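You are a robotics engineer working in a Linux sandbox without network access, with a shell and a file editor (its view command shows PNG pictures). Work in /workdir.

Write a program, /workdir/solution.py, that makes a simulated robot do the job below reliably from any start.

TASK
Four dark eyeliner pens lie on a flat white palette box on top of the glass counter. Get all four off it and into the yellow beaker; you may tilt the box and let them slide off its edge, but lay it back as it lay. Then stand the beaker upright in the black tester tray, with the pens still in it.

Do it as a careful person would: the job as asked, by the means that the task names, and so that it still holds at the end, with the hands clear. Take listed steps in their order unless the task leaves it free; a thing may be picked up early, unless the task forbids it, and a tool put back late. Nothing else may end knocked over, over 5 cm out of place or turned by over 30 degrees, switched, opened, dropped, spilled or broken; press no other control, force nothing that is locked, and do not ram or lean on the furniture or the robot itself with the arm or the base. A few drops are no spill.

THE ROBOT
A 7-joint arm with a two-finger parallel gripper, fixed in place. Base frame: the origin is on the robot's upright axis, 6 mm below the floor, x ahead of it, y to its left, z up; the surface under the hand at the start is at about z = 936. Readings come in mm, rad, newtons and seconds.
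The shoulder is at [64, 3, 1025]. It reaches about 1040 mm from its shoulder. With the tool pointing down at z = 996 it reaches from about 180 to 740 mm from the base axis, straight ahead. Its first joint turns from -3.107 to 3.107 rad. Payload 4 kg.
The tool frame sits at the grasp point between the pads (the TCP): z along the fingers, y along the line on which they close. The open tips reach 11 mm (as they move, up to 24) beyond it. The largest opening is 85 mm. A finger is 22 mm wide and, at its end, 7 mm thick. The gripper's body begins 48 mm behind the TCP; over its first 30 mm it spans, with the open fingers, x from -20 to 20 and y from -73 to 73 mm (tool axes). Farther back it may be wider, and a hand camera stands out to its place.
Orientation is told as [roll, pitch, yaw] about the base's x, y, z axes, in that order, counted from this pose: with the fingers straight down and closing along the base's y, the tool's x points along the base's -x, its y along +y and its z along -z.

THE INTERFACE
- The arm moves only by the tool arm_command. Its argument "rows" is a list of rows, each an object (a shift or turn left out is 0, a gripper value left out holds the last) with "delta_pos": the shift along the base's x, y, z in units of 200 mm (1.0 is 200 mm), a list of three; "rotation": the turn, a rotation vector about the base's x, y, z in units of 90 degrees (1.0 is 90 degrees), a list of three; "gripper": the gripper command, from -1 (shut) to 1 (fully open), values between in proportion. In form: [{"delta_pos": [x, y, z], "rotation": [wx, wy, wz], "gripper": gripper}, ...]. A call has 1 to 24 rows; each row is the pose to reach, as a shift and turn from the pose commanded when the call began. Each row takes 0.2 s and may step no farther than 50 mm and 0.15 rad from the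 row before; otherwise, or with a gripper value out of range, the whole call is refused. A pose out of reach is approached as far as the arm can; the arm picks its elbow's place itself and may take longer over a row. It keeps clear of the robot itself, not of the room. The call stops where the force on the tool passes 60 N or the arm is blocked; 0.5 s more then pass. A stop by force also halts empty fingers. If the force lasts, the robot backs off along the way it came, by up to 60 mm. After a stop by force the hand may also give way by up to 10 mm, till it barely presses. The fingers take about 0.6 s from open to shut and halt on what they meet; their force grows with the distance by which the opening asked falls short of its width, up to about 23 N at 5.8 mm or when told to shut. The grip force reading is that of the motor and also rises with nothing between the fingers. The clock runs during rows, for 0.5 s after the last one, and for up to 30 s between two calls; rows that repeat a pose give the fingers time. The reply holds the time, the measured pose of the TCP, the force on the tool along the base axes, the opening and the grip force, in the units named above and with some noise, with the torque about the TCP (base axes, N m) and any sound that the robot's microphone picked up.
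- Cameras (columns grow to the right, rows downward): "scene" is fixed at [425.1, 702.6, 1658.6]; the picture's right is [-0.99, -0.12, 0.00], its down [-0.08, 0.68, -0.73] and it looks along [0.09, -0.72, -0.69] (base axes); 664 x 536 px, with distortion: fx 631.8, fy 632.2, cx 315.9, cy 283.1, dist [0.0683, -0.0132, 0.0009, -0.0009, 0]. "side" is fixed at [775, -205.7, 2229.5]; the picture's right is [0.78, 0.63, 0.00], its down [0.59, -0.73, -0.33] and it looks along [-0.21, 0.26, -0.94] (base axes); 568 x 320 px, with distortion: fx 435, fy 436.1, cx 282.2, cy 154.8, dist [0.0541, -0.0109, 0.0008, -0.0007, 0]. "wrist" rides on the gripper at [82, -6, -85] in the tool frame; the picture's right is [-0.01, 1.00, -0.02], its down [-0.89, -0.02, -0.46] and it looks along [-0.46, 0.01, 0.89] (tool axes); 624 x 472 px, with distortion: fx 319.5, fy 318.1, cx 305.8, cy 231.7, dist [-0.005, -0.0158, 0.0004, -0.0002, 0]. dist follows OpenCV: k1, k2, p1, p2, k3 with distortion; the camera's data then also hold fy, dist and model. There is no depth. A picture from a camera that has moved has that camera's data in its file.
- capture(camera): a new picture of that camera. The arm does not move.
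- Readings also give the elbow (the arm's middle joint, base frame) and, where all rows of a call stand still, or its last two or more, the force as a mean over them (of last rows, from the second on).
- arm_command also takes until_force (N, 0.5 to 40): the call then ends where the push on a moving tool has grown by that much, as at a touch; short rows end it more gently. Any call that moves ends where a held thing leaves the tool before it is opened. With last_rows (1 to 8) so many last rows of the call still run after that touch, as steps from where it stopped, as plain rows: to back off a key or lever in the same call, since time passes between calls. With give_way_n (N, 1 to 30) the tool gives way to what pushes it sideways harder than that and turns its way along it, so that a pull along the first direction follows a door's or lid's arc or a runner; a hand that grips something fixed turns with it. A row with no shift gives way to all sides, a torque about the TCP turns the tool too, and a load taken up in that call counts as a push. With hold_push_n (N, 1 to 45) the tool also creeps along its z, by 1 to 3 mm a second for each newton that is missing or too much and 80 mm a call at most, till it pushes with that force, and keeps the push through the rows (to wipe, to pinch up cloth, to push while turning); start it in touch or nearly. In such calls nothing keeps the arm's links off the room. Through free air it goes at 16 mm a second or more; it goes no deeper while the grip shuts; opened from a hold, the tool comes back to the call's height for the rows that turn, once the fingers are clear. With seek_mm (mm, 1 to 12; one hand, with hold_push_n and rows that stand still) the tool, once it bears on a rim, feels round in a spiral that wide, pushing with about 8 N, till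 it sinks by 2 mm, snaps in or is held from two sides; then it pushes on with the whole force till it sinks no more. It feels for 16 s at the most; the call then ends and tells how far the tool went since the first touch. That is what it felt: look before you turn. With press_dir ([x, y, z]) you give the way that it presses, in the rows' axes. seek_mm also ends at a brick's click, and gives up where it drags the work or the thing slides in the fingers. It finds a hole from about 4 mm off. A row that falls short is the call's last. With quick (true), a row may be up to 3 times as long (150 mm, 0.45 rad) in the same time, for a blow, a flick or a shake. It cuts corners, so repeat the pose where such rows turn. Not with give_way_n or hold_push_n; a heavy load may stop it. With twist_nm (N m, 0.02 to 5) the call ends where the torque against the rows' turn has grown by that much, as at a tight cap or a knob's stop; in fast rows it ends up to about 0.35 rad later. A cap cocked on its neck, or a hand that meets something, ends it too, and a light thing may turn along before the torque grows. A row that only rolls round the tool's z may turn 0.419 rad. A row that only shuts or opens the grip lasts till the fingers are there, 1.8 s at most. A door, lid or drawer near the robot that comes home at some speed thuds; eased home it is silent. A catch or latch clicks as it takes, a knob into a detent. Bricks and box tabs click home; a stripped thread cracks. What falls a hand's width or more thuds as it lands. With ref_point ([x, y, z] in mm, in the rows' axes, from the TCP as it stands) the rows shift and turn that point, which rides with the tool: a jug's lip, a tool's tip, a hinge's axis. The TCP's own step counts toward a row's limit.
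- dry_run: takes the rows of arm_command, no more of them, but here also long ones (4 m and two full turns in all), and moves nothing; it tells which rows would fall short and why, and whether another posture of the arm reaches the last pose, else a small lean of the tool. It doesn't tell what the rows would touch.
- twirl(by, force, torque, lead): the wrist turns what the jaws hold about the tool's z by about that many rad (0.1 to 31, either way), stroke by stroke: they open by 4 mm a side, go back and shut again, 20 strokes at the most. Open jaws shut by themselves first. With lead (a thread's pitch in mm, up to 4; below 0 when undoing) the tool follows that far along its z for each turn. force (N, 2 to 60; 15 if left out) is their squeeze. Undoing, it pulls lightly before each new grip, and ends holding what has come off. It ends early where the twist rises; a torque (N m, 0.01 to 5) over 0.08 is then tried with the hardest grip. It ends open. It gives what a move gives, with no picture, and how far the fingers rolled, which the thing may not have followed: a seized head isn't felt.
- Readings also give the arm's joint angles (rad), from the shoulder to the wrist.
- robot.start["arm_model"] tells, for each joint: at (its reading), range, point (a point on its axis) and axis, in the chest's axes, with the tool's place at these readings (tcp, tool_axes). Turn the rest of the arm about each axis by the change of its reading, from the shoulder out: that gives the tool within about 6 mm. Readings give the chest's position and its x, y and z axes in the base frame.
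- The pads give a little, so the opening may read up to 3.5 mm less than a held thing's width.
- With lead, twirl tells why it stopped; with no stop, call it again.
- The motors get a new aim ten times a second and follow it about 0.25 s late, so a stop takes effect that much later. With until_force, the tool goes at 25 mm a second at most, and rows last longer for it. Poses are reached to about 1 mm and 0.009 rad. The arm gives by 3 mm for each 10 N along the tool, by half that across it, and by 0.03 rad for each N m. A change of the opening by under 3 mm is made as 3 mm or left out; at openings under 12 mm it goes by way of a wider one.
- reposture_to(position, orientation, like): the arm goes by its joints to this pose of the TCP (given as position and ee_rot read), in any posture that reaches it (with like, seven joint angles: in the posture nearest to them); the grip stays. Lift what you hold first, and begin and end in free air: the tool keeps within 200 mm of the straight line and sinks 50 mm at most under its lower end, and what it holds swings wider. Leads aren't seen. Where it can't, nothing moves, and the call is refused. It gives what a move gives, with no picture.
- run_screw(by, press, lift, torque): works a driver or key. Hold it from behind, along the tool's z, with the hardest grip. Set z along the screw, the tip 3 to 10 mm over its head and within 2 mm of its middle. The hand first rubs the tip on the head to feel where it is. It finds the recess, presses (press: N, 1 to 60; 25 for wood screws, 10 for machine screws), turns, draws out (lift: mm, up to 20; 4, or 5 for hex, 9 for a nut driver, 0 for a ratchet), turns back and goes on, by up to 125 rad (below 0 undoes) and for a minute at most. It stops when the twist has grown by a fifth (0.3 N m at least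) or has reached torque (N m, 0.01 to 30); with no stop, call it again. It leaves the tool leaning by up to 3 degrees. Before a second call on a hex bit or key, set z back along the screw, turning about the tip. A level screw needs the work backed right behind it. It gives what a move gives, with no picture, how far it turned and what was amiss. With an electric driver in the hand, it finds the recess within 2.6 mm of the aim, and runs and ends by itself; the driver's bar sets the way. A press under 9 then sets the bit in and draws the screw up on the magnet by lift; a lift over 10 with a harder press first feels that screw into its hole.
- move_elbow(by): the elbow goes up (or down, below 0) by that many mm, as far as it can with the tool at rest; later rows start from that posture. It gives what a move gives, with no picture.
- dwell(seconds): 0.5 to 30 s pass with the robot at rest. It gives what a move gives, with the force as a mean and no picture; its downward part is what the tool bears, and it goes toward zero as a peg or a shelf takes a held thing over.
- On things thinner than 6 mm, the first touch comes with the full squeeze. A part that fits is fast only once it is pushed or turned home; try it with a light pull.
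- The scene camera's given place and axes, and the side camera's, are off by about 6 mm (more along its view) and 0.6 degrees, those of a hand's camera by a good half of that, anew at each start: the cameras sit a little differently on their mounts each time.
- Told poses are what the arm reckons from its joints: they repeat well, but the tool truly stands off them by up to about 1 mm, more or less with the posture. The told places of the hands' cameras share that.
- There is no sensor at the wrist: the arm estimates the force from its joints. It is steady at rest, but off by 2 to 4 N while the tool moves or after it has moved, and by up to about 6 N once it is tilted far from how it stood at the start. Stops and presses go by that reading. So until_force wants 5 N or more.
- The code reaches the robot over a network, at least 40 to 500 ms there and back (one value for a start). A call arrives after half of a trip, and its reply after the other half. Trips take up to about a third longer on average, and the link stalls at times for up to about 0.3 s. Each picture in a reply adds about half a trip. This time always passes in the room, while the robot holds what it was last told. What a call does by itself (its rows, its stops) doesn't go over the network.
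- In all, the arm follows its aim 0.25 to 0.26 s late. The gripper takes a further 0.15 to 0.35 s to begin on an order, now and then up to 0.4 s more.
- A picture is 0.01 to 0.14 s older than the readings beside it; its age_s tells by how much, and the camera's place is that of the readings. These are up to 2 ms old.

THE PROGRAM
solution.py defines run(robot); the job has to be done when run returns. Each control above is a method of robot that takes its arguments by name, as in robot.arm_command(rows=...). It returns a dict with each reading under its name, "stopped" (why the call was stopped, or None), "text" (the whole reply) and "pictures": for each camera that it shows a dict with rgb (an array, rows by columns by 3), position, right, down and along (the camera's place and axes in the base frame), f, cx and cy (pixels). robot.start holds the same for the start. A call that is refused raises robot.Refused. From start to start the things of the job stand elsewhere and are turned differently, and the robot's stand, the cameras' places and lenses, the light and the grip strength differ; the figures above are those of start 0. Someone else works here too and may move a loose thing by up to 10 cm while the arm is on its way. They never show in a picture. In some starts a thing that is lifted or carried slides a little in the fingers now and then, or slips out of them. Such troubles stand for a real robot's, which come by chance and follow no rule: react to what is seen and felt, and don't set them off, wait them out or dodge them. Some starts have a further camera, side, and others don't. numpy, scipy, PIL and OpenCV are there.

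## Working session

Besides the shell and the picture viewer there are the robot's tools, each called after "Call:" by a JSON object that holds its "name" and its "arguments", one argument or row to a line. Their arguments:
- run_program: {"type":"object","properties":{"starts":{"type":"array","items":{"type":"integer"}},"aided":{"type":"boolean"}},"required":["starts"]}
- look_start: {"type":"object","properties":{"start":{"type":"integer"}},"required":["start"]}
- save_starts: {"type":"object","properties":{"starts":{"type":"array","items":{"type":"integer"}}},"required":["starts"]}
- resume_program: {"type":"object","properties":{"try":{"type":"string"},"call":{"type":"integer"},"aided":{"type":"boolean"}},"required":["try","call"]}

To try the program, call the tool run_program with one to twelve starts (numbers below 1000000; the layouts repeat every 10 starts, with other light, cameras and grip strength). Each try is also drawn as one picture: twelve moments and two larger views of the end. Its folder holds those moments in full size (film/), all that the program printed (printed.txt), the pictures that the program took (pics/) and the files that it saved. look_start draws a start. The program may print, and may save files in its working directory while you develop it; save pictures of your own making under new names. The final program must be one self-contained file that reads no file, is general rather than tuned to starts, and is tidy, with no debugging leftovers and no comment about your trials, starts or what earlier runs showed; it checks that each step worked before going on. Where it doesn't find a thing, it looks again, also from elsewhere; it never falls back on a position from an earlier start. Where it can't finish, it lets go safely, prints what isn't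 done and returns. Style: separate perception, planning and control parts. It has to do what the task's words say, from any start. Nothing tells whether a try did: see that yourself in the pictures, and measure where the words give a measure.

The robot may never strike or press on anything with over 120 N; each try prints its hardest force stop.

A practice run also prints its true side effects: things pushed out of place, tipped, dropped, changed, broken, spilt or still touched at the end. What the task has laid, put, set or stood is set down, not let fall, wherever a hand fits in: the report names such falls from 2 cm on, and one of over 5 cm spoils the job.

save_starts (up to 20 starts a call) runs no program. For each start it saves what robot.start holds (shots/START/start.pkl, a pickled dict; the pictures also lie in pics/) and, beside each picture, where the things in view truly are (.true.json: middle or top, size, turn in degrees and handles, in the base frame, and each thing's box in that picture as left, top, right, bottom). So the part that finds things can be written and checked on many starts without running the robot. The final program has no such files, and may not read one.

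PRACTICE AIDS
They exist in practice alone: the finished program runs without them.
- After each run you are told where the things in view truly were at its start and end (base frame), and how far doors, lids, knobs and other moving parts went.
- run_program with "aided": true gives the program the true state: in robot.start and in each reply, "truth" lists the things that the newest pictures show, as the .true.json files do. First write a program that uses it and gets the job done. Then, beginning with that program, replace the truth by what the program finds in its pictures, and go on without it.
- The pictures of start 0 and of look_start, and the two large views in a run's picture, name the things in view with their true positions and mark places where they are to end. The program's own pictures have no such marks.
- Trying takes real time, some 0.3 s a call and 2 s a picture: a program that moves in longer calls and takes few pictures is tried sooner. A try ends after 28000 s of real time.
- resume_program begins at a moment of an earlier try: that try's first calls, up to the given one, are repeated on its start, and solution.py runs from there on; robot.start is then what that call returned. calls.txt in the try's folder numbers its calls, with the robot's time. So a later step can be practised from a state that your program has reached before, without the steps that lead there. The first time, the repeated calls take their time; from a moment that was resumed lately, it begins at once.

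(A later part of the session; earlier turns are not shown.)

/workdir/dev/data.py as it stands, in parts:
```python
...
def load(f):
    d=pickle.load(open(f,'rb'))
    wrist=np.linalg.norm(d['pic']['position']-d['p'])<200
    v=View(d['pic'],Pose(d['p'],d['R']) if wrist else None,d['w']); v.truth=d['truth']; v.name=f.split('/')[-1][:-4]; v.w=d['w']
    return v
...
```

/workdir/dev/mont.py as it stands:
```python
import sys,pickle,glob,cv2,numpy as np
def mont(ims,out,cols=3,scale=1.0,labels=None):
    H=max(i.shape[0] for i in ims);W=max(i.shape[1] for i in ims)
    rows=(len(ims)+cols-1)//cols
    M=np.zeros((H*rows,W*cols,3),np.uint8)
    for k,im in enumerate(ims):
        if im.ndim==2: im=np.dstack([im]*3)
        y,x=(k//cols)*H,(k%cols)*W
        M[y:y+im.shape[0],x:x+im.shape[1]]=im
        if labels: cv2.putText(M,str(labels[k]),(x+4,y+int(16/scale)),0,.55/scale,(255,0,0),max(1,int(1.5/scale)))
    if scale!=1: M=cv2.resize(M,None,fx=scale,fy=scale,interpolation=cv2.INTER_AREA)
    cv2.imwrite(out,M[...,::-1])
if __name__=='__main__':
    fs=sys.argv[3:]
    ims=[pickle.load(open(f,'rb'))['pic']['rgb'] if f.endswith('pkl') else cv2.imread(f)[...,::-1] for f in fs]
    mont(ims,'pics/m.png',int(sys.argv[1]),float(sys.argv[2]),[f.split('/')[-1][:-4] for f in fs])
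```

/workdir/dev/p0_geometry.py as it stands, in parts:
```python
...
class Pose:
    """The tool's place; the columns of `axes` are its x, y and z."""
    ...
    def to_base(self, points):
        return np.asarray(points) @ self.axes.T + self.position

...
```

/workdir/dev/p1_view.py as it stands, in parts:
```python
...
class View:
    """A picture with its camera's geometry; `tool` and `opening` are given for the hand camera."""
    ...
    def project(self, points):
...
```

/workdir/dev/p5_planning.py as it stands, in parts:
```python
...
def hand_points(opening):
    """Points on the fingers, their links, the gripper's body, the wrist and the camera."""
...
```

```bash
cd /workdir && awk '/^#134 /,/^#156 /' runs/018_start41/log.txt | cut -c1-260; python3 dev/mont.py 2 0.9 runs/018_start41/c36_place_pen.pkl runs/018_start41/c37_place_pen.pkl runs/018_start41/c38_insert_pen.pkl runs/018_start41/c39_look_into_beaker.pkl
```

```text
#134 t286.6 Pose[ 698.2  255.7 1062.1]w-49 q [ 0.5  0.9  0.2  0.4  0.1  1.7 -0.9] F [-1.1, -1.5, -0.6] w 30.0  
 = put_back None
#135 t287.9 Pose[ 685.2  249.3 1087.2]w-49 q [ 0.5  0.9  0.2  0.4  0.1  1.7 -0.9] F [-1.1, -1.9, -0.6] w 30.0  
#136 t290.4 Pose[ 682.6  311.5 1103.4]w0 q [ 0.4  0.5 -0.1  1.1  0.1  0.9 -0.1] F [0.5, -2.1, -0.2] w 85.1  
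#137 look c34 look_into_beaker wrist
 = fit_beaker Beaker[697.4 326.5 926.7]h94.6r40.0
 = fit_beaker Beaker[697.4 326.5 926.7]h94.6r40.0
 = fit_beaker Beaker[697.4 326.5 926.7]h94.6r40.0
 = fit_beaker Beaker[697.4 326.5 926.7]h94.6r40.0
 = fit_beaker Beaker[697.4 326.5 926.7]h94.6r40.0
 = find_beaker Beaker[697.4 326.5 926.7]h94.6r40.0
 = covered 116
#138 t293.4 Pose[ 452.8  154.4 1129.4]w1 q [ 0.3 -0.  -0.1  1.7  0.   1.1 -0. ] F [-0.4, -1.8, 0.0] w 85.1  
#139 look c35 search_for_pens wrist
 = pens_in [Pen[597.1 390.6 944.7 646.4 289.  944.7]L113s0.66, Pen[582.9  -8.  944.7 513.1  67.4 944.7]L103s0.54, Pen[649.4 373.6 944.7 567.2 304.2 944.7]L108s0.42]
 = plan_for [Pen[597.1 390.6 944.7 646.4 289.  944.7]L113s0.66, Grasp(Pose[616.9 349.8 965.3]w-94 o30 e0 i45 p15)]
#140 t299.0 Pose[ 506.   372.6 1098.2]w-101 q [ 0.8  0.8  0.1  0.5  0.2  1.9 -1.8] F [-0.5, -2.3, 0.5] w 85.1  
#141 look c36 place_pen wrist
 = pens_in [Pen[597.9 397.1 944.7 647.  296.9 944.7]L112s0.72]
#142 t302.4 Pose[ 561.4  339.1 1092.9]w-95 q [ 0.7  0.9  0.1  0.4  0.2  2.  -1.7] F [-0.7, -1.0, 0.6] w 85.1  
#143 look c37 place_pen wrist
 = locate_pen Pen[600.4 401.7 930.8 653.1 291.8 936.9]L122s0.69
 = place_pen Pen[600.4 401.7 930.8 653.1 291.8 936.9]L122s0.69
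 = plan_for [Pen[600.4 401.7 930.8 653.1 291.8 936.9]L122s0.69, Grasp(Pose[612.8 376.2 952.8]w-74 o36 e0 i28 p15)]
#144 t306.1 Pose[ 590.2  356.6 1086.6]w-73 q [ 0.7  0.9  0.   0.4  0.2  1.8 -1.4] F [0.0, -0.7, 1.1] w 35.6  
#145 t307.6 Pose[612.6 376.7 996.7]w-74 q [ 0.7  0.9  0.   0.6  0.2  1.6 -1.4] F [0.0, -2.0, 2.0] w 35.6  
#146 t311.6 Pose[613.2 376.3 949.6]w-74 q [ 0.7  0.9  0.1  0.7  0.2  1.5 -1.5] F [-0.3, -2.1, 2.6] w 35.6 stopped in row 17: the force on the tool changed by as much as was ask {'stopped in row 17': "the force on the tool changed by as much as was asked; the c
 = feel True [0.4 0.1 9.8]
#147 t312.7 Pose[613.4 376.6 950.7]w-74 q [ 0.7  0.9  0.1  0.7  0.2  1.5 -1.5] F [0.3, -1.7, 1.2] w 35.6  
#148 t314.6 Pose[613.4 376.6 951. ]w-74 q [ 0.7  0.9  0.1  0.7  0.2  1.5 -1.5] F [1.1, -2.2, 1.5] w 12.9  {'heard': 'thud, thud, thud, thud'}
#149 t316.3 Pose[ 612.8  376.2 1008. ]w-74 q [ 0.7  1.   0.1  0.5  0.2  1.7 -1.4] F [0.1, -1.3, -1.6] w 12.9  
#150 t317.8 Pose[ 591.   356.4 1085.9]w-74 q [ 0.7  0.9  0.1  0.4  0.2  1.8 -1.4] F [0.8, -0.3, 0.4] w 12.9  
#151 t321.5 Pose[ 644.5  250.9 1161. ]w-146 q [ 0.2  0.4  0.1  1.2 -0.6  1.  -2.2] F [-0.2, -0.5, 0.8] w 12.9  
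#152 look c38 insert_pen wrist
 = find_held_pen Pen[-33.1   0.   13.9  86.2   0.   39.2]L122s0.00
 = fit_beaker None
 = fit_beaker None
 = find_beaker None
!! Setback: the beaker is no longer in view.
#153 t326.1 Pose[ 556.9  326.6 1156.8]w-73 q [ 0.7  0.8  0.1  0.4  0.2  2.  -1.3] F [0.0, -0.4, 0.7] w 12.9  
#154 t328.1 Pose[ 613.5  376.7 1011. ]w-74 q [ 0.7  0.9  0.1  0.5  0.2  1.7 -1.4] F [-1.3, -0.5, 0.4] w 12.9  
#155 t332.4 Pose[613.4 376.3 950.7]w-74 q [ 0.8  0.9  0.1  0.7  0.2  1.5 -1.4] F [-0.1, -1.2, 3.3] w 12.9 stopped in row 17: the force on the tool changed by as much as was ask {'stopped in row 17': "the force on the tool changed by as much as was asked; the c
 = feel True [ 0.  -0.3  3. ]
#156 t334.3 Pose[613.4 376.3 950.7]w-74 q [ 0.8  0.9  0.1  0.7  0.2  1.5 -1.4] F [0.0, -1.0, 2.7] w 36.1  
```

View /workdir/pics/m.png

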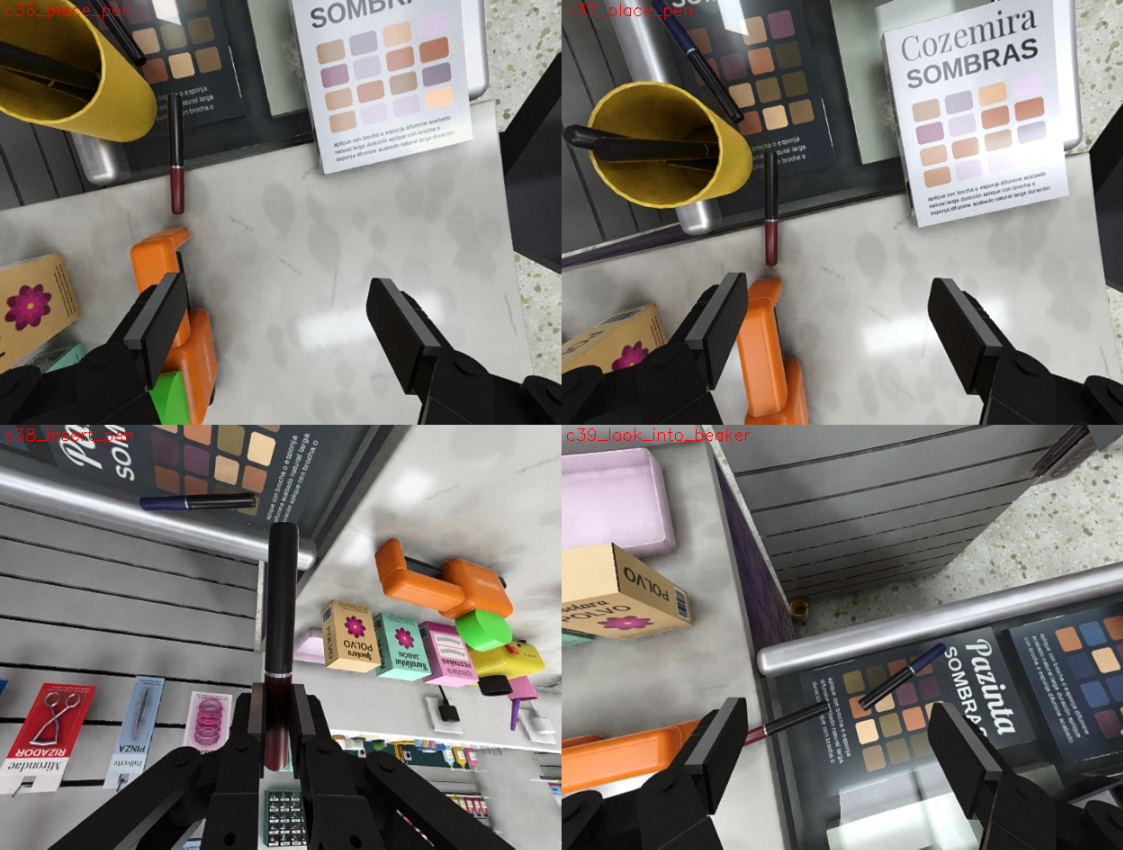

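```bash
cd /workdir && cat dev/p1_view.py | head -90; cat dev/base.py dev/data.py | head -80; grep -n "find_beaker\|Setback\|feel\|plan_for" runs/018_start41/log.txt | cut -c1-200 | sed -n 1,70p
```

```text
# ======================================================================================
# Perception: pictures and cameras
# ======================================================================================

class View:
    """A picture with its camera's geometry; `tool` and `opening` are given for the hand camera."""

    def __init__(self, picture, tool=None, opening=FULL_OPENING):
        self.rgb = np.ascontiguousarray(picture["rgb"], np.uint8)
        self.shape = self.rgb.shape[:2]
        self.focal = np.array([picture["f"], picture.get("fy", picture["f"])], float)
        self.middle = np.array([picture["cx"], picture["cy"]], float)
        self.dist = np.array(picture.get("dist", np.zeros(5)), float)
        self.told_position = np.array(picture["position"], float)
        self.told_axes = np.array([picture[name] for name in ("right", "down", "along")], float)
        self.position, self.axes = self.told_position, self.told_axes
        self.tool = tool
        green = cv2.GaussianBlur(self.rgb[..., 1].astype(np.float32), (0, 0), 0.6)
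        self.shade = np.log(green + 10)
        self.clear = np.ones(self.shape, np.float32)
        if tool is not None:
            for part in self._hand_parts(opening):
                self.hide(tool.to_base(part))

    @staticmethod
    def _hand_parts(opening):
        """Generous convex covers of the fingers, their links and the palm, in tool axes."""
        inner, tip = opening / 2 - 3, fingertip_reach(opening) + 4
        heel = tip - PAD_LENGTH
        pad = np.vstack([lattice([-15, 15], [inner, inner + 13], [tip]),
                         lattice([-15, 15], [inner, inner + 20], [heel - 6])])
        link = np.vstack([lattice([-18, 18], [inner + 3, inner + 26], [heel - 2]),
                          lattice([-20, 21], [5, 68], [-55, -110])])
        palm = lattice([-22, 22], [-45, 45], [-48, -110])
        return [pad, link, pad * [1, -1, 1], link * [1, -1, 1], palm]

    @cached_property
    def usual_shade(self):
        return float(np.percentile(self.shade[self.clear > 0], 70))

    @cached_property
    def yellowness(self):
        """The saturation of yellow once the colour cast is taken out; 0 for other hues."""
        rgb = cv2.GaussianBlur(self.rgb.astype(np.float32), (0, 0), 0.8)
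        high, low = rgb.max(axis=2), rgb.min(axis=2)
        grey = (low > 0.7 * high) & (high > 50) & (high < 245)
        if grey.sum() > 500:
            cast = rgb[grey].mean(axis=0)
            rgb *= cast.mean() / cast
        red, green, blue = rgb.transpose(2, 0, 1)
        hue = (green - blue) / np.maximum(red - blue, 1)
        return np.where((hue > 0.6) & (hue < 1.2), (green - blue) / (green + 12), 0)

    @cached_property
    def yellow(self):
        return (self.yellowness > 0.3).astype(np.float32)

    def corrected(self, error):
        """The camera's place and axes, given its mounting error (shift and turn, camera axes)."""
        return (self.told_position + error[:3] @ self.told_axes,
                Rotation.from_rotvec(error[3:]).as_matrix() @ self.told_axes)

    def correct(self, error):
        self.position, self.axes = self.corrected(error)
        return self

    def project(self, points):
        local = (np.asarray(points) - self.position) @ self.axes.T
        depth = np.maximum(local[..., 2], 5.0)
        x, y = local[..., 0] / depth, local[..., 1] / depth
        k1, k2, p1, p2, k3 = self.dist
        r2 = np.minimum(x * x + y * y, 2.2)
        gain = 1 + r2 * (k1 + r2 * (k2 + r2 * k3))
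        bent = np.stack([x * gain + 2 * p1 * x * y + p2 * (r2 + 2 * x * x),
                         y * gain + 2 * p2 * x * y + p1 * (r2 + 2 * y * y)], axis=-1)
        return np.clip(bent * self.focal + self.middle, -2e4, 2e4)

    def bearings(self, pixels):
        """Unit lines of sight in the camera's own axes."""
        matrix = np.array([[self.focal[0], 0, self.middle[0]],
                           [0, self.focal[1], self.middle[1]], [0, 0, 1]])
        flat = cv2.undistortPoints(np.array(pixels, float).reshape(-1, 1, 2), matrix, self.dist)
        return unit(np.column_stack([flat[:, 0], np.ones(len(flat))]))

    def rays(self, pixels):
        return self.bearings(pixels) @ self.axes

    def onto_plane(self, pixels, z):
        rays = self.rays(pixels)
        return self.position + rays * ((z - self.position[2]) / np.minimum(rays[:, 2:], -0.05))
import numpy as np, pickle
from scipy.spatial.transform import Rotation as Rot
D=np.radians
UP=np.array([0,0,1.])
np.set_printoptions(precision=2,suppress=True,linewidth=200)
class Kin:
    def __init__(s, start):
        m=start['arm_model']
        s.at=np.array(m['at']); s.rng=np.array(m['range']); s.pt=np.array(m['point']); s.ax=np.array(m['axis'])
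        s.ax/=np.linalg.norm(s.ax,axis=1)[:,None]
        s.tcp=np.array(m['tcp']); s.R=np.array(m['tool_axes']).T
        s.o=np.array(start['chest position']); s.C=np.array(start['chest axes']).T
    def fk(s,q):
        R=s.C.copy(); t=s.o.copy(); P=[];A=[]
        for i in range(7):
            P.append(R@s.pt[i]+t); A.append(R@s.ax[i])
            Ri=Rot.from_rotvec(s.ax[i]*(q[i]-s.at[i])).as_matrix()
            t=t+R@(s.pt[i]-Ri@s.pt[i]); R=R@Ri
        return R@s.tcp+t, R@s.R, np.array(P), np.array(A)
    def ik(s,p,R,q0,fix3=True):
        q=np.array(q0,float)
        for it in range(200):
            pp,RR,P,A=s.fk(q)
            e=np.r_[(p-pp)/300,Rot.from_matrix(R@RR.T).as_rotvec()]
            if np.linalg.norm(e)<1e-4: return q,True
            J=np.vstack([np.cross(A,pp-P).T/300,A.T])
            if fix3: J[:,2]=0
            dq=J.T@np.linalg.solve(J@J.T+1e-3*np.eye(6),e)
            q+=dq*min(1,0.3/np.abs(dq).max())
        return q,False
def hv(a): return np.array([np.cos(a),np.sin(a),0])
def frame(heading,tilt):
    h=hv(heading)
    z=np.sin(tilt)*h-np.cos(tilt)*UP; x=np.cos(tilt)*h+np.sin(tilt)*UP
    return np.c_[x,np.cross(z,x),z]
R0=np.diag([-1.,1,-1])

class Quit(Exception): pass
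class Arm:
    def __init__(s,robot):
        s.r=robot; s.K=Kin(robot.start); s.g=1.0; s.calls=0; s.n=0; s.hook=None; s.take(robot.start)
    def take(s,r,tag=None):
        s.calls+=1
        s.last=r; s.p=np.array(r['position']); s.R=Rot.from_euler('xyz',r['ee_rot']).as_matrix()@R0
        s.q=np.array(r['joint angles']); s.w=r['gripper_width']
        if tag: print(tag,'t',r['t'],s.p,'q',s.q,'F',r['contact_force'],'w',s.w,r['gripper_force'],(r['stopped'] or '')[:90],{k:v for k,v in r.items() if k not in s.r.start and k[:6] not in('joints','stoppe','mean f')})
        if s.hook: s.hook(r)
        if s.calls>160 or r['t']>420: raise Quit('budget')
        return r
    def move(s,p=None,R=None,v=200,w=0.7,width=None,tag='mv',**kw):
        p=s.p if p is None else np.array(p,float); R=s.R if R is None else R
        if p[2]<935 or not 200<np.hypot(*p[:2])<1000: raise Quit(f'bad target {p}')
        if width is not None: s.g=float(np.clip(width/42.5-1,-1,1))
        for _ in range(3):
            d=p-s.p; rv=Rot.from_matrix(R@s.R.T).as_rotvec()
            n=max(1,int(np.ceil(max(np.linalg.norm(d)/(v*.2),np.linalg.norm(rv)/(w*.2)))))
            rows=[dict(delta_pos=list(d*k/n/200),rotation=list(rv*k/n/(np.pi/2)),gripper=s.g) for k in range(1,min(n,24)+1)]
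            r=s.take(s.r.arm_command(rows=rows,**kw),tag)
            if n<=24 or r['stopped']: break
        return r
    def grip(s,width,n=2):
        s.g=float(np.clip(width/42.5-1,-1,1))
        return s.take(s.r.arm_command(rows=[dict(gripper=s.g)]*n),'grip')
    def repost(s,p,R,seed):
        q,ok=s.K.ik(np.array(p),R,seed)
        return s.take(s.r.reposture_to(position=list(map(float,p)),orientation=list(Rot.from_matrix(R@R0.T).as_euler('xyz')),like=list(q)),'repost')
    def cap(s,cam,tag):
        r=s.r.capture(camera=cam)
        pic=r['pictures'][cam]
        pickle.dump(dict(pic=pic,truth=r.get('truth'),p=s.p,R=s.R,w=s.w),open(f'c{s.n:02d}_{tag}.pkl','wb')); s.n+=1
        if s.hook: s.hook(r)
        return r
import pickle,glob,sys,time,json
for _f in sorted(glob.glob('/workdir/dev/p[0-9]*.py')): exec(compile(open(_f).read(),_f,'exec'))
sys.path.insert(0,'/workdir/dev')
from mont import mont
np.set_printoptions(precision=1,suppress=True,linewidth=200)
def load(f):
    d=pickle.load(open(f,'rb'))
    wrist=np.linalg.norm(d['pic']['position']-d['p'])<200
17: = plan_for [Pen[493.  252.1 944.7 569.  162.3 944.7]L118s0.77, Grasp(Pose[497.8 246.4 965.5]w-76 o30 e0 i14 p30)]
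27: = plan_for [Pen[492.2 251.9 947.5 568.5 161.2 948.7]L119s0.78, Grasp(Pose[497.1 246.2 968.4]w-76 o30 e0 i14 p30)]
30: = feel True [ 0.2  0.  11.3]
34:!! Setback: SCEN bmove_a
35:!! Setback: SCEN adjacent
38: = feel True [ 0.9 -0.   7.2]
42:!! Setback: scenario adjacent.
53: = find_beaker Beaker[698.7 324.9 926.7]h94.6r40.0
61: = find_beaker Beaker[698.4 324.9 926.7]h94.6r40.0
66: = plan_for [Pen[438.4 205.6 944.7 515.2 114.8 944.7]L119s0.79, Grasp(Pose[443.2 199.9 965.5]w-74 o30 e0 i14 p30)]
78: = plan_for [Pen[437.7 205.4 948.4 514.8 115.4 949.9]L119s0.77, Grasp(Pose[442.6 199.7 969.3]w-74 o30 e0 i14 p30)]
81: = feel True [-0.5  0.1 11.6]
85:!! Setback: SCEN bmove_b
86:!! Setback: SCEN pdrop0.75
89:!! Setback: scenario drop.
99: = find_beaker Beaker[701.6 327.5 926.7]h94.6r40.0
107: = find_beaker Beaker[698.1 325.  926.7]h94.6r40.0
109: = plan_for [Pen[411.1 182.3 948.6 487.5  91.8 949.6]L119s0.78, Grasp(Pose[415.9 176.6 969.5]w-73 o30 e0 i14 p30)]
118: = plan_for [Pen[410.9 182.6 950.1 487.2  91.4 949.1]L119s0.79, Grasp(Pose[415.7 176.8 970.7]w-73 o30 e0 i14 p30)]
121: = feel True [-0.3  0.5 10.5]
125:!! Setback: SCEN bmove_c
134: = find_beaker Beaker[697.6 325.9 926.7]h94.6r40.0
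143: = find_beaker Beaker[697.4 325.3 926.7]h94.6r40.0
146: = feel False [-0.1  0.4 -0.2]
153: = find_beaker Beaker[697.3 324.5 926.7]h94.6r40.0
165: = find_beaker Beaker[698.  324.9 926.7]h94.6r40.0
167: = plan_for [Pen[464.2 226.4 944.7 543.5 137.7 944.7]L119s0.67, Grasp(Pose[460.4 216.7 964. ]w-28 o52 e0 i14 p45)]
177: = plan_for [Pen[463.6 227.8 946.  540.9 137.4 948.2]L119s0.76, Grasp(Pose[530.7 134.9 967.2]w71 o52 e1 i14 p45)]
182: = feel True [-0.3 -0.2  9.5]
195: = find_beaker Beaker[697.6 325.6 926.7]h94.6r40.0
198: = feel False [-1.2 -0.4 -0.2]
205: = find_beaker Beaker[697.8 325.  926.7]h94.6r40.0
218: = find_beaker Beaker[698.2 325.  926.7]h94.6r40.0
220: = plan_for [Pen[477.2 239.4 946.7 554.2 148.3 947. ]L119s0.77, Grasp(Pose[482.  233.7 967.5]w-76 o30 e0 i14 p30)]
227:!! Setback: a closer look showed no pen where one was expected.
236: = find_beaker Beaker[698.5 324.9 926.7]h94.6r40.0
238: = plan_for [Pen[587.9 386.9 944.7 635.  282.8 944.7]L114s0.68, Grasp(Pose[629.8 282.4 964. ]w68 o36 e1 i14 p45)]
247: = plan_for [Pen[601.5 403.1 929.5 654.2 295.2 930.7]L120s0.68, Grasp(Pose[602.8 394.9 950.4]w-75 o36 e0 i14 p30)]
253: = feel True [ 1.1 -1.1 50.3]
256:!! Setback: the pen is not between the fingers.
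268: = find_beaker Beaker[698.2 325.  926.7]h94.6r40.0
270: = plan_for [Pen[785.2 220.8 944.7 685.8 275.8 944.7]L114s0.71, Grasp(Pose[725.6 253.8 965.3]w-48 o30 e1 i45 p15)]
278: = plan_for [Pen[797.8 224.6 932.5 694.2 281.6 932.2]L118s0.70, Grasp(Pose[734.  259.7 952.8]w-48 o30 e1 i45 p15)]
281: = feel True [-2.4 -1.  39.8]
284:!! Setback: the pen is not between the fingers.
296: = find_beaker Beaker[697.4 326.5 926.7]h94.6r40.0
301: = plan_for [Pen[597.1 390.6 944.7 646.4 289.  944.7]L113s0.66, Grasp(Pose[616.9 349.8 965.3]w-94 o30 e0 i45 p15)]
309: = plan_for [Pen[600.4 401.7 930.8 653.1 291.8 936.9]L122s0.69, Grasp(Pose[612.8 376.2 952.8]w-74 o36 e0 i28 p15)]
313: = feel True [0.4 0.1 9.8]
323: = find_beaker None
324:!! Setback: the beaker is no longer in view.
328: = feel True [ 0.  -0.3  3. ]
337: = find_beaker None
360:!! Setback: no upright beaker is to be seen.
365: = find_beaker None
388:!! Setback: no upright beaker is to be seen.
393: = find_beaker None
416:!! Setback: no upright beaker is to be seen.
```

```bash
cd /workdir && sed -n 5,40p dev/data.py; cat > /tmp/hand.py <<'E'
exec(open('/workdir/dev/data.py').read())
import os
fs=[]
for f in sorted(glob.glob('runs/01[0368]*/c*_tray_by*.pkl'))[:8:2]+['runs/018_start41/c40_spot_beaker.pkl','runs/018_start41/c41_spot_beaker.pkl','runs/018_start41/c00_spot_beaker.pkl','runs/018_start41/c01_spot_beaker.pkl','runs/018_start46/c00_spot_beaker.pkl']:
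    d=pickle.load(open(f,'rb')); v=View(d['pic']); P=Pose(d['p'],d['R'])
    uv=v.project(P.to_base(hand_points(float(d['w'])))); c=uv[-40:].mean(0)
    dist=np.linalg.norm(P.position-v.position); h=int(170*v.focal[0]/dist); S=400/(2*h)
    M=np.array([[S,0,200-S*c[0]],[0,S,200-S*c[1]]]); im=cv2.warpAffine(v.rgb,M,(400,400),flags=cv2.INTER_CUBIC)
    im=(255*(im/255.)**0.7).astype(np.uint8)
    for k,p in enumerate(uv[330:]@M[:,:2].T+M[:,2]): cv2.circle(im,(int(p[0]),int(p[1])),1,(255,0,0) if k<len(uv)-330-18 else (0,255,0),-1)
    fs.append(im)
im=np.vstack([np.hstack(fs[i:i+3]) for i in (0,3,6)]); cv2.imwrite('pics/m.png',im[...,::-1])
E
python3 /tmp/hand.py
```

```text
np.set_printoptions(precision=1,suppress=True,linewidth=200)
def load(f):
    d=pickle.load(open(f,'rb'))
    wrist=np.linalg.norm(d['pic']['position']-d['p'])<200
    v=View(d['pic'],Pose(d['p'],d['R']) if wrist else None,d['w']); v.truth=d['truth']; v.name=f.split('/')[-1][:-4]; v.w=d['w']
    return v
def loadrun(r,pat='*'):
    return [v for v in map(load,sorted(glob.glob(f'{r}/c??_{pat}.pkl'))) if v.tool is not None]
def tr(v,name): return [t for t in v.truth if t['name']==name]
import os
_cal=pickle.load(open('/workdir/dev/cal.pkl','rb')) if os.path.exists('/workdir/dev/cal.pkl') else {}
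def calrun(r,pat='*'): return [v.correct(_cal[r]) for v in loadrun(r,pat)]
def startviews(r):
    out=[]
    for cam in ('scene','side','wrist'):
        f=f'{r}/pics/000_{cam}'
        if not os.path.exists(f+'.json'): continue
        pic=json.load(open(f+'.json')); pic['rgb']=cv2.imread(f+'.png')[...,::-1]
        tool=None
        if cam=='wrist':
            R=np.diag([-1.,1,-1]); tool=Pose(np.array(pic['position'])-R@[80,0,-82],R)
        v=View(pic,tool); v.name=cam; out.append(v)
    return out
def tpen(t):
    u=level((t['yaw']+90)*DEG)*t['size'][2]/2
    return Pen(np.array([t['centre']-u,t['centre']+u]))
def ttray(V):
    t=[t for v in V for t in tr(v,'black tester tray')][0]
    return Tray(at_height(t['centre'],t['foot_top_z'][1]),t['yaw']*DEG,np.array(t['size'][:2])/2)
```

View /workdir/pics/m.png

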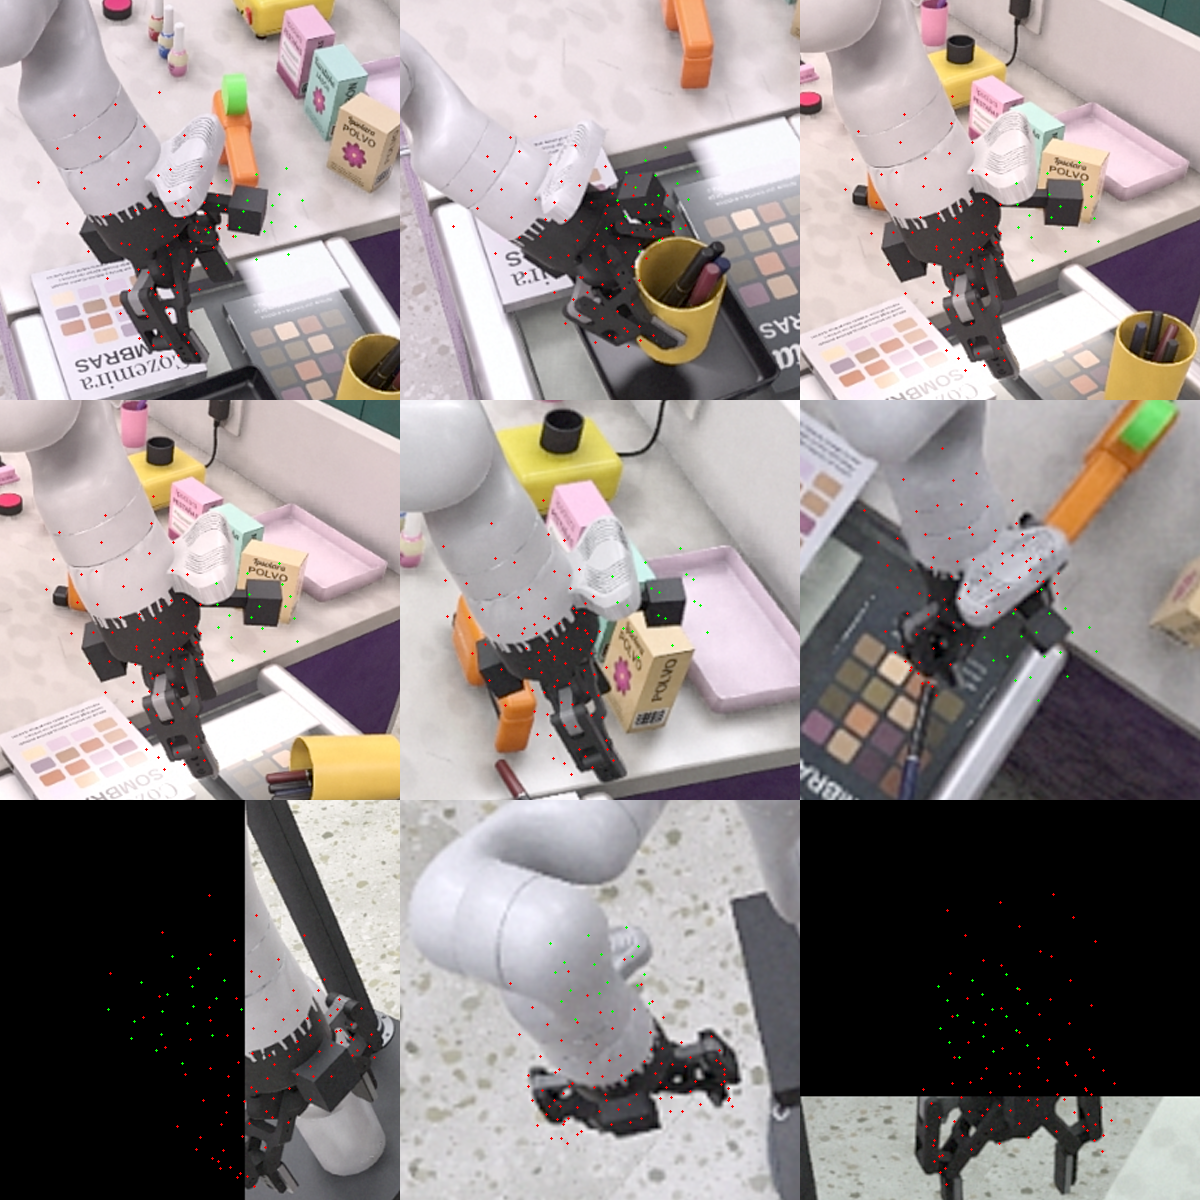

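```bash
cd /workdir && cat dev/ed.py; cat dev/t_plan.py | head -40; sed -n 90,186p dev/p1_view.py
```

```text
def edit(p,*pairs):
    p='/workdir/dev/'+p; s=open(p).read()
    for a,b in pairs:
        if isinstance(a,tuple):
            i=s.index(a[0]); j=s.index(a[1],i) if a[1] else len(s); s=s[:i]+b+s[j:]
        else:
            assert a in s,(p,a); s=s.replace(a,b)
    open(p,'w').write(s)
exec(open('/workdir/dev/data.py').read())
np.set_printoptions(precision=2)
s=pickle.load(open('shots/0/start.pkl','rb'))
tool=Pose(np.array(s['position']),Rotation.from_euler('xyz',s['ee_rot']).as_matrix()@np.diag([-1.,1,-1]))
P=Planner(s,View(s['pictures']['wrist'],tool)); K=P.kinematics
print(P.eye,P.squint/DEG)
for name,ax,z in (('down',tool_axes(0,0),996),('p30',tool_axes(0,30*DEG),1000),('tang30',tool_axes(-1.57,30*DEG),1000),('tang30hi',tool_axes(-1.57,30*DEG),1100),('top',tool_axes(0,38*DEG),1110),('ins',tool_axes(210*DEG,-52*DEG),1170),('ins-',tool_axes(150*DEG,-52*DEG),1170),('ins75',tool_axes(255*DEG,-52*DEG),1170),('b',tool_axes(0,55*DEG),1000),('b62',tool_axes(0,62*DEG),1000)):
    ok=[r for r in range(200,1150,10) if K.reaches(Pose(np.array([r,0,z],float),ax))]
    print(name,ok[0],ok[-1],len(ok)==(ok[-1]-ok[0])//10+1,*[K.posture_for(Pose(np.array([r,0,z],float),ax)) for r in (600,ok[-1])])
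for r in (520,720):
  for turn,sl,h in ((0,0,400),(45,25,350),(-45,25,350)):
    p=P.lookout(np.array([r,0,936.]),h,turn*DEG,sl*DEG); print(p.position,K.posture_for(p))
print()
for q in ([0,0,0,0,0,0,0],[0,1.1,0,.3,0,1.22,0],[0.23,1.12,0,0.3,0.53,1.85,-1.67],[0,1.29,0,.3,0,.72,0]):
    t,p,a=K._forward(np.array(q,float))
    if not any(q): print(p,t.position)
    print([round(np.linalg.norm(t.position-L*t.axes[:,2]-[64,3,1025])) for L in (250,280,310,340)])
        return self.position + rays * ((z - self.position[2]) / np.minimum(rays[:, 2:], -0.05))

    def pixel_size(self, point):
        return float((point - self.position) @ self.axes[2] / self.focal[0])

    def sample(self, image, points):
        """An image's values where the points appear, and whether they are in plain sight."""
        pixels = self.project(points).astype(np.float32)
        grid = pixels.reshape(len(pixels), -1, 2)
        values, clear = (cv2.remap(layer, grid, None, cv2.INTER_LINEAR).reshape(pixels.shape[:-1])
                         for layer in (image, self.clear))
        return values, clear > 0.99

    def shades(self, points):
        return self.sample(self.shade, points)

    def sees(self, points):
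        return self.shades(points)[1]

    def hide(self, points):
        """Take what lies behind a convex body as not seen."""
        self.clear[self.silhouette(points)] = 0
        return self

    def silhouette(self, points):
        mask = np.zeros(self.shape, np.uint8)
        hull = cv2.convexHull(np.round(self.project(points)).astype(np.int32))
        return cv2.fillConvexPoly(mask, hull, 1).astype(bool)

    def from_above(self, centre, half_size, step):
        """The shades on a level square round `centre` and where they are seen; columns along x."""
        ticks = np.arange(-round(half_size / step), round(half_size / step) + 1) * step
        points = centre + np.stack(np.meshgrid(ticks, ticks, [0.0]), axis=-1)[:, :, 0]
        return self.shades(points)


def match_features(views):
    """For each pair of views, the bearings of the spots that both show."""
    sift = cv2.SIFT_create(900, enable_precise_upscale=True)
    found = []
    for view in views:
        grey = cv2.cvtColor(view.rgb, cv2.COLOR_RGB2GRAY)
        spots, looks = sift.detectAndCompute(grey, view.clear.astype(np.uint8))
        if len(spots) >= 10:
            found.append((view, view.bearings([spot.pt for spot in spots]), looks))
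    pairs = []
    for (one, sights_1, looks_1), (two, sights_2, looks_2) in itertools.combinations(found, 2):
        good = [best for best, second in cv2.BFMatcher().knnMatch(looks_1, looks_2, k=2)
                if best.distance < 0.7 * second.distance]
        if len(good) >= 10 and np.linalg.norm(one.position - two.position) > 40:
            pairs.append((one, sights_1[[m.queryIdx for m in good]],
                          two, sights_2[[m.trainIdx for m in good]]))
    return pairs


def cross_rays(origin_1, rays_1, origin_2, rays_2):
    """Where pairs of rays pass closest: the ranges along both, and the signed gaps."""
    normal = np.cross(rays_1, rays_2)
    square = np.maximum((normal ** 2).sum(axis=1), 1e-9)
    base = origin_2 - origin_1
    range_1 = (np.cross(base, rays_2) * normal).sum(axis=1) / square
    range_2 = (np.cross(base, rays_1) * normal).sum(axis=1) / square
    return range_1, range_2, normal @ base / np.sqrt(square)


def estimate_mounting_error(views):
    """The hand camera's mounting error that makes its lines of sight from several poses meet."""
    pairs = match_features(views)
    spread = np.array([2.5, 2.5, 3.5, 0.005, 0.005, 0.005])

    def misfit(scaled):
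        parts = []
        for one, sights_1, two, sights_2 in pairs:
            origin_1, axes_1 = one.corrected(scaled * spread)
            origin_2, axes_2 = two.corrected(scaled * spread)
            range_1, range_2, gap = cross_rays(origin_1, sights_1 @ axes_1,
                                               origin_2, sights_2 @ axes_2)
            noise = 0.3 + 0.001 * np.clip(np.hypot(range_1, range_2), 200, 3000)
            tamed = np.sign(gap) * np.sqrt(1 - 1 / (1 + (gap / noise / 3) ** 2)) * 3
            parts.append(tamed * np.sqrt(min(1.0, 12 / len(gap))))
        return np.concatenate(parts + [scaled * 0.5])

    return least_squares(misfit, np.zeros(6), max_nfev=40).x * spread


def climb(rate, start, steps, rounds=10):
    """Maximise `rate`, which scores rows of parameters, by sampling in a shrinking cloud."""
    random = np.random.default_rng(0)
    best, spread = np.array(start, float), np.array(steps, float)
    for _ in range(rounds):
        cloud = best + spread * random.standard_normal((160, len(best)))
        cloud[0] = best
        elite = cloud[np.argsort(rate(cloud))[-16:]]
        best, spread = elite.mean(axis=0), 0.25 * spread + 0.8 * elite.std(axis=0)
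    return best, float(rate(best[None])[0])
```

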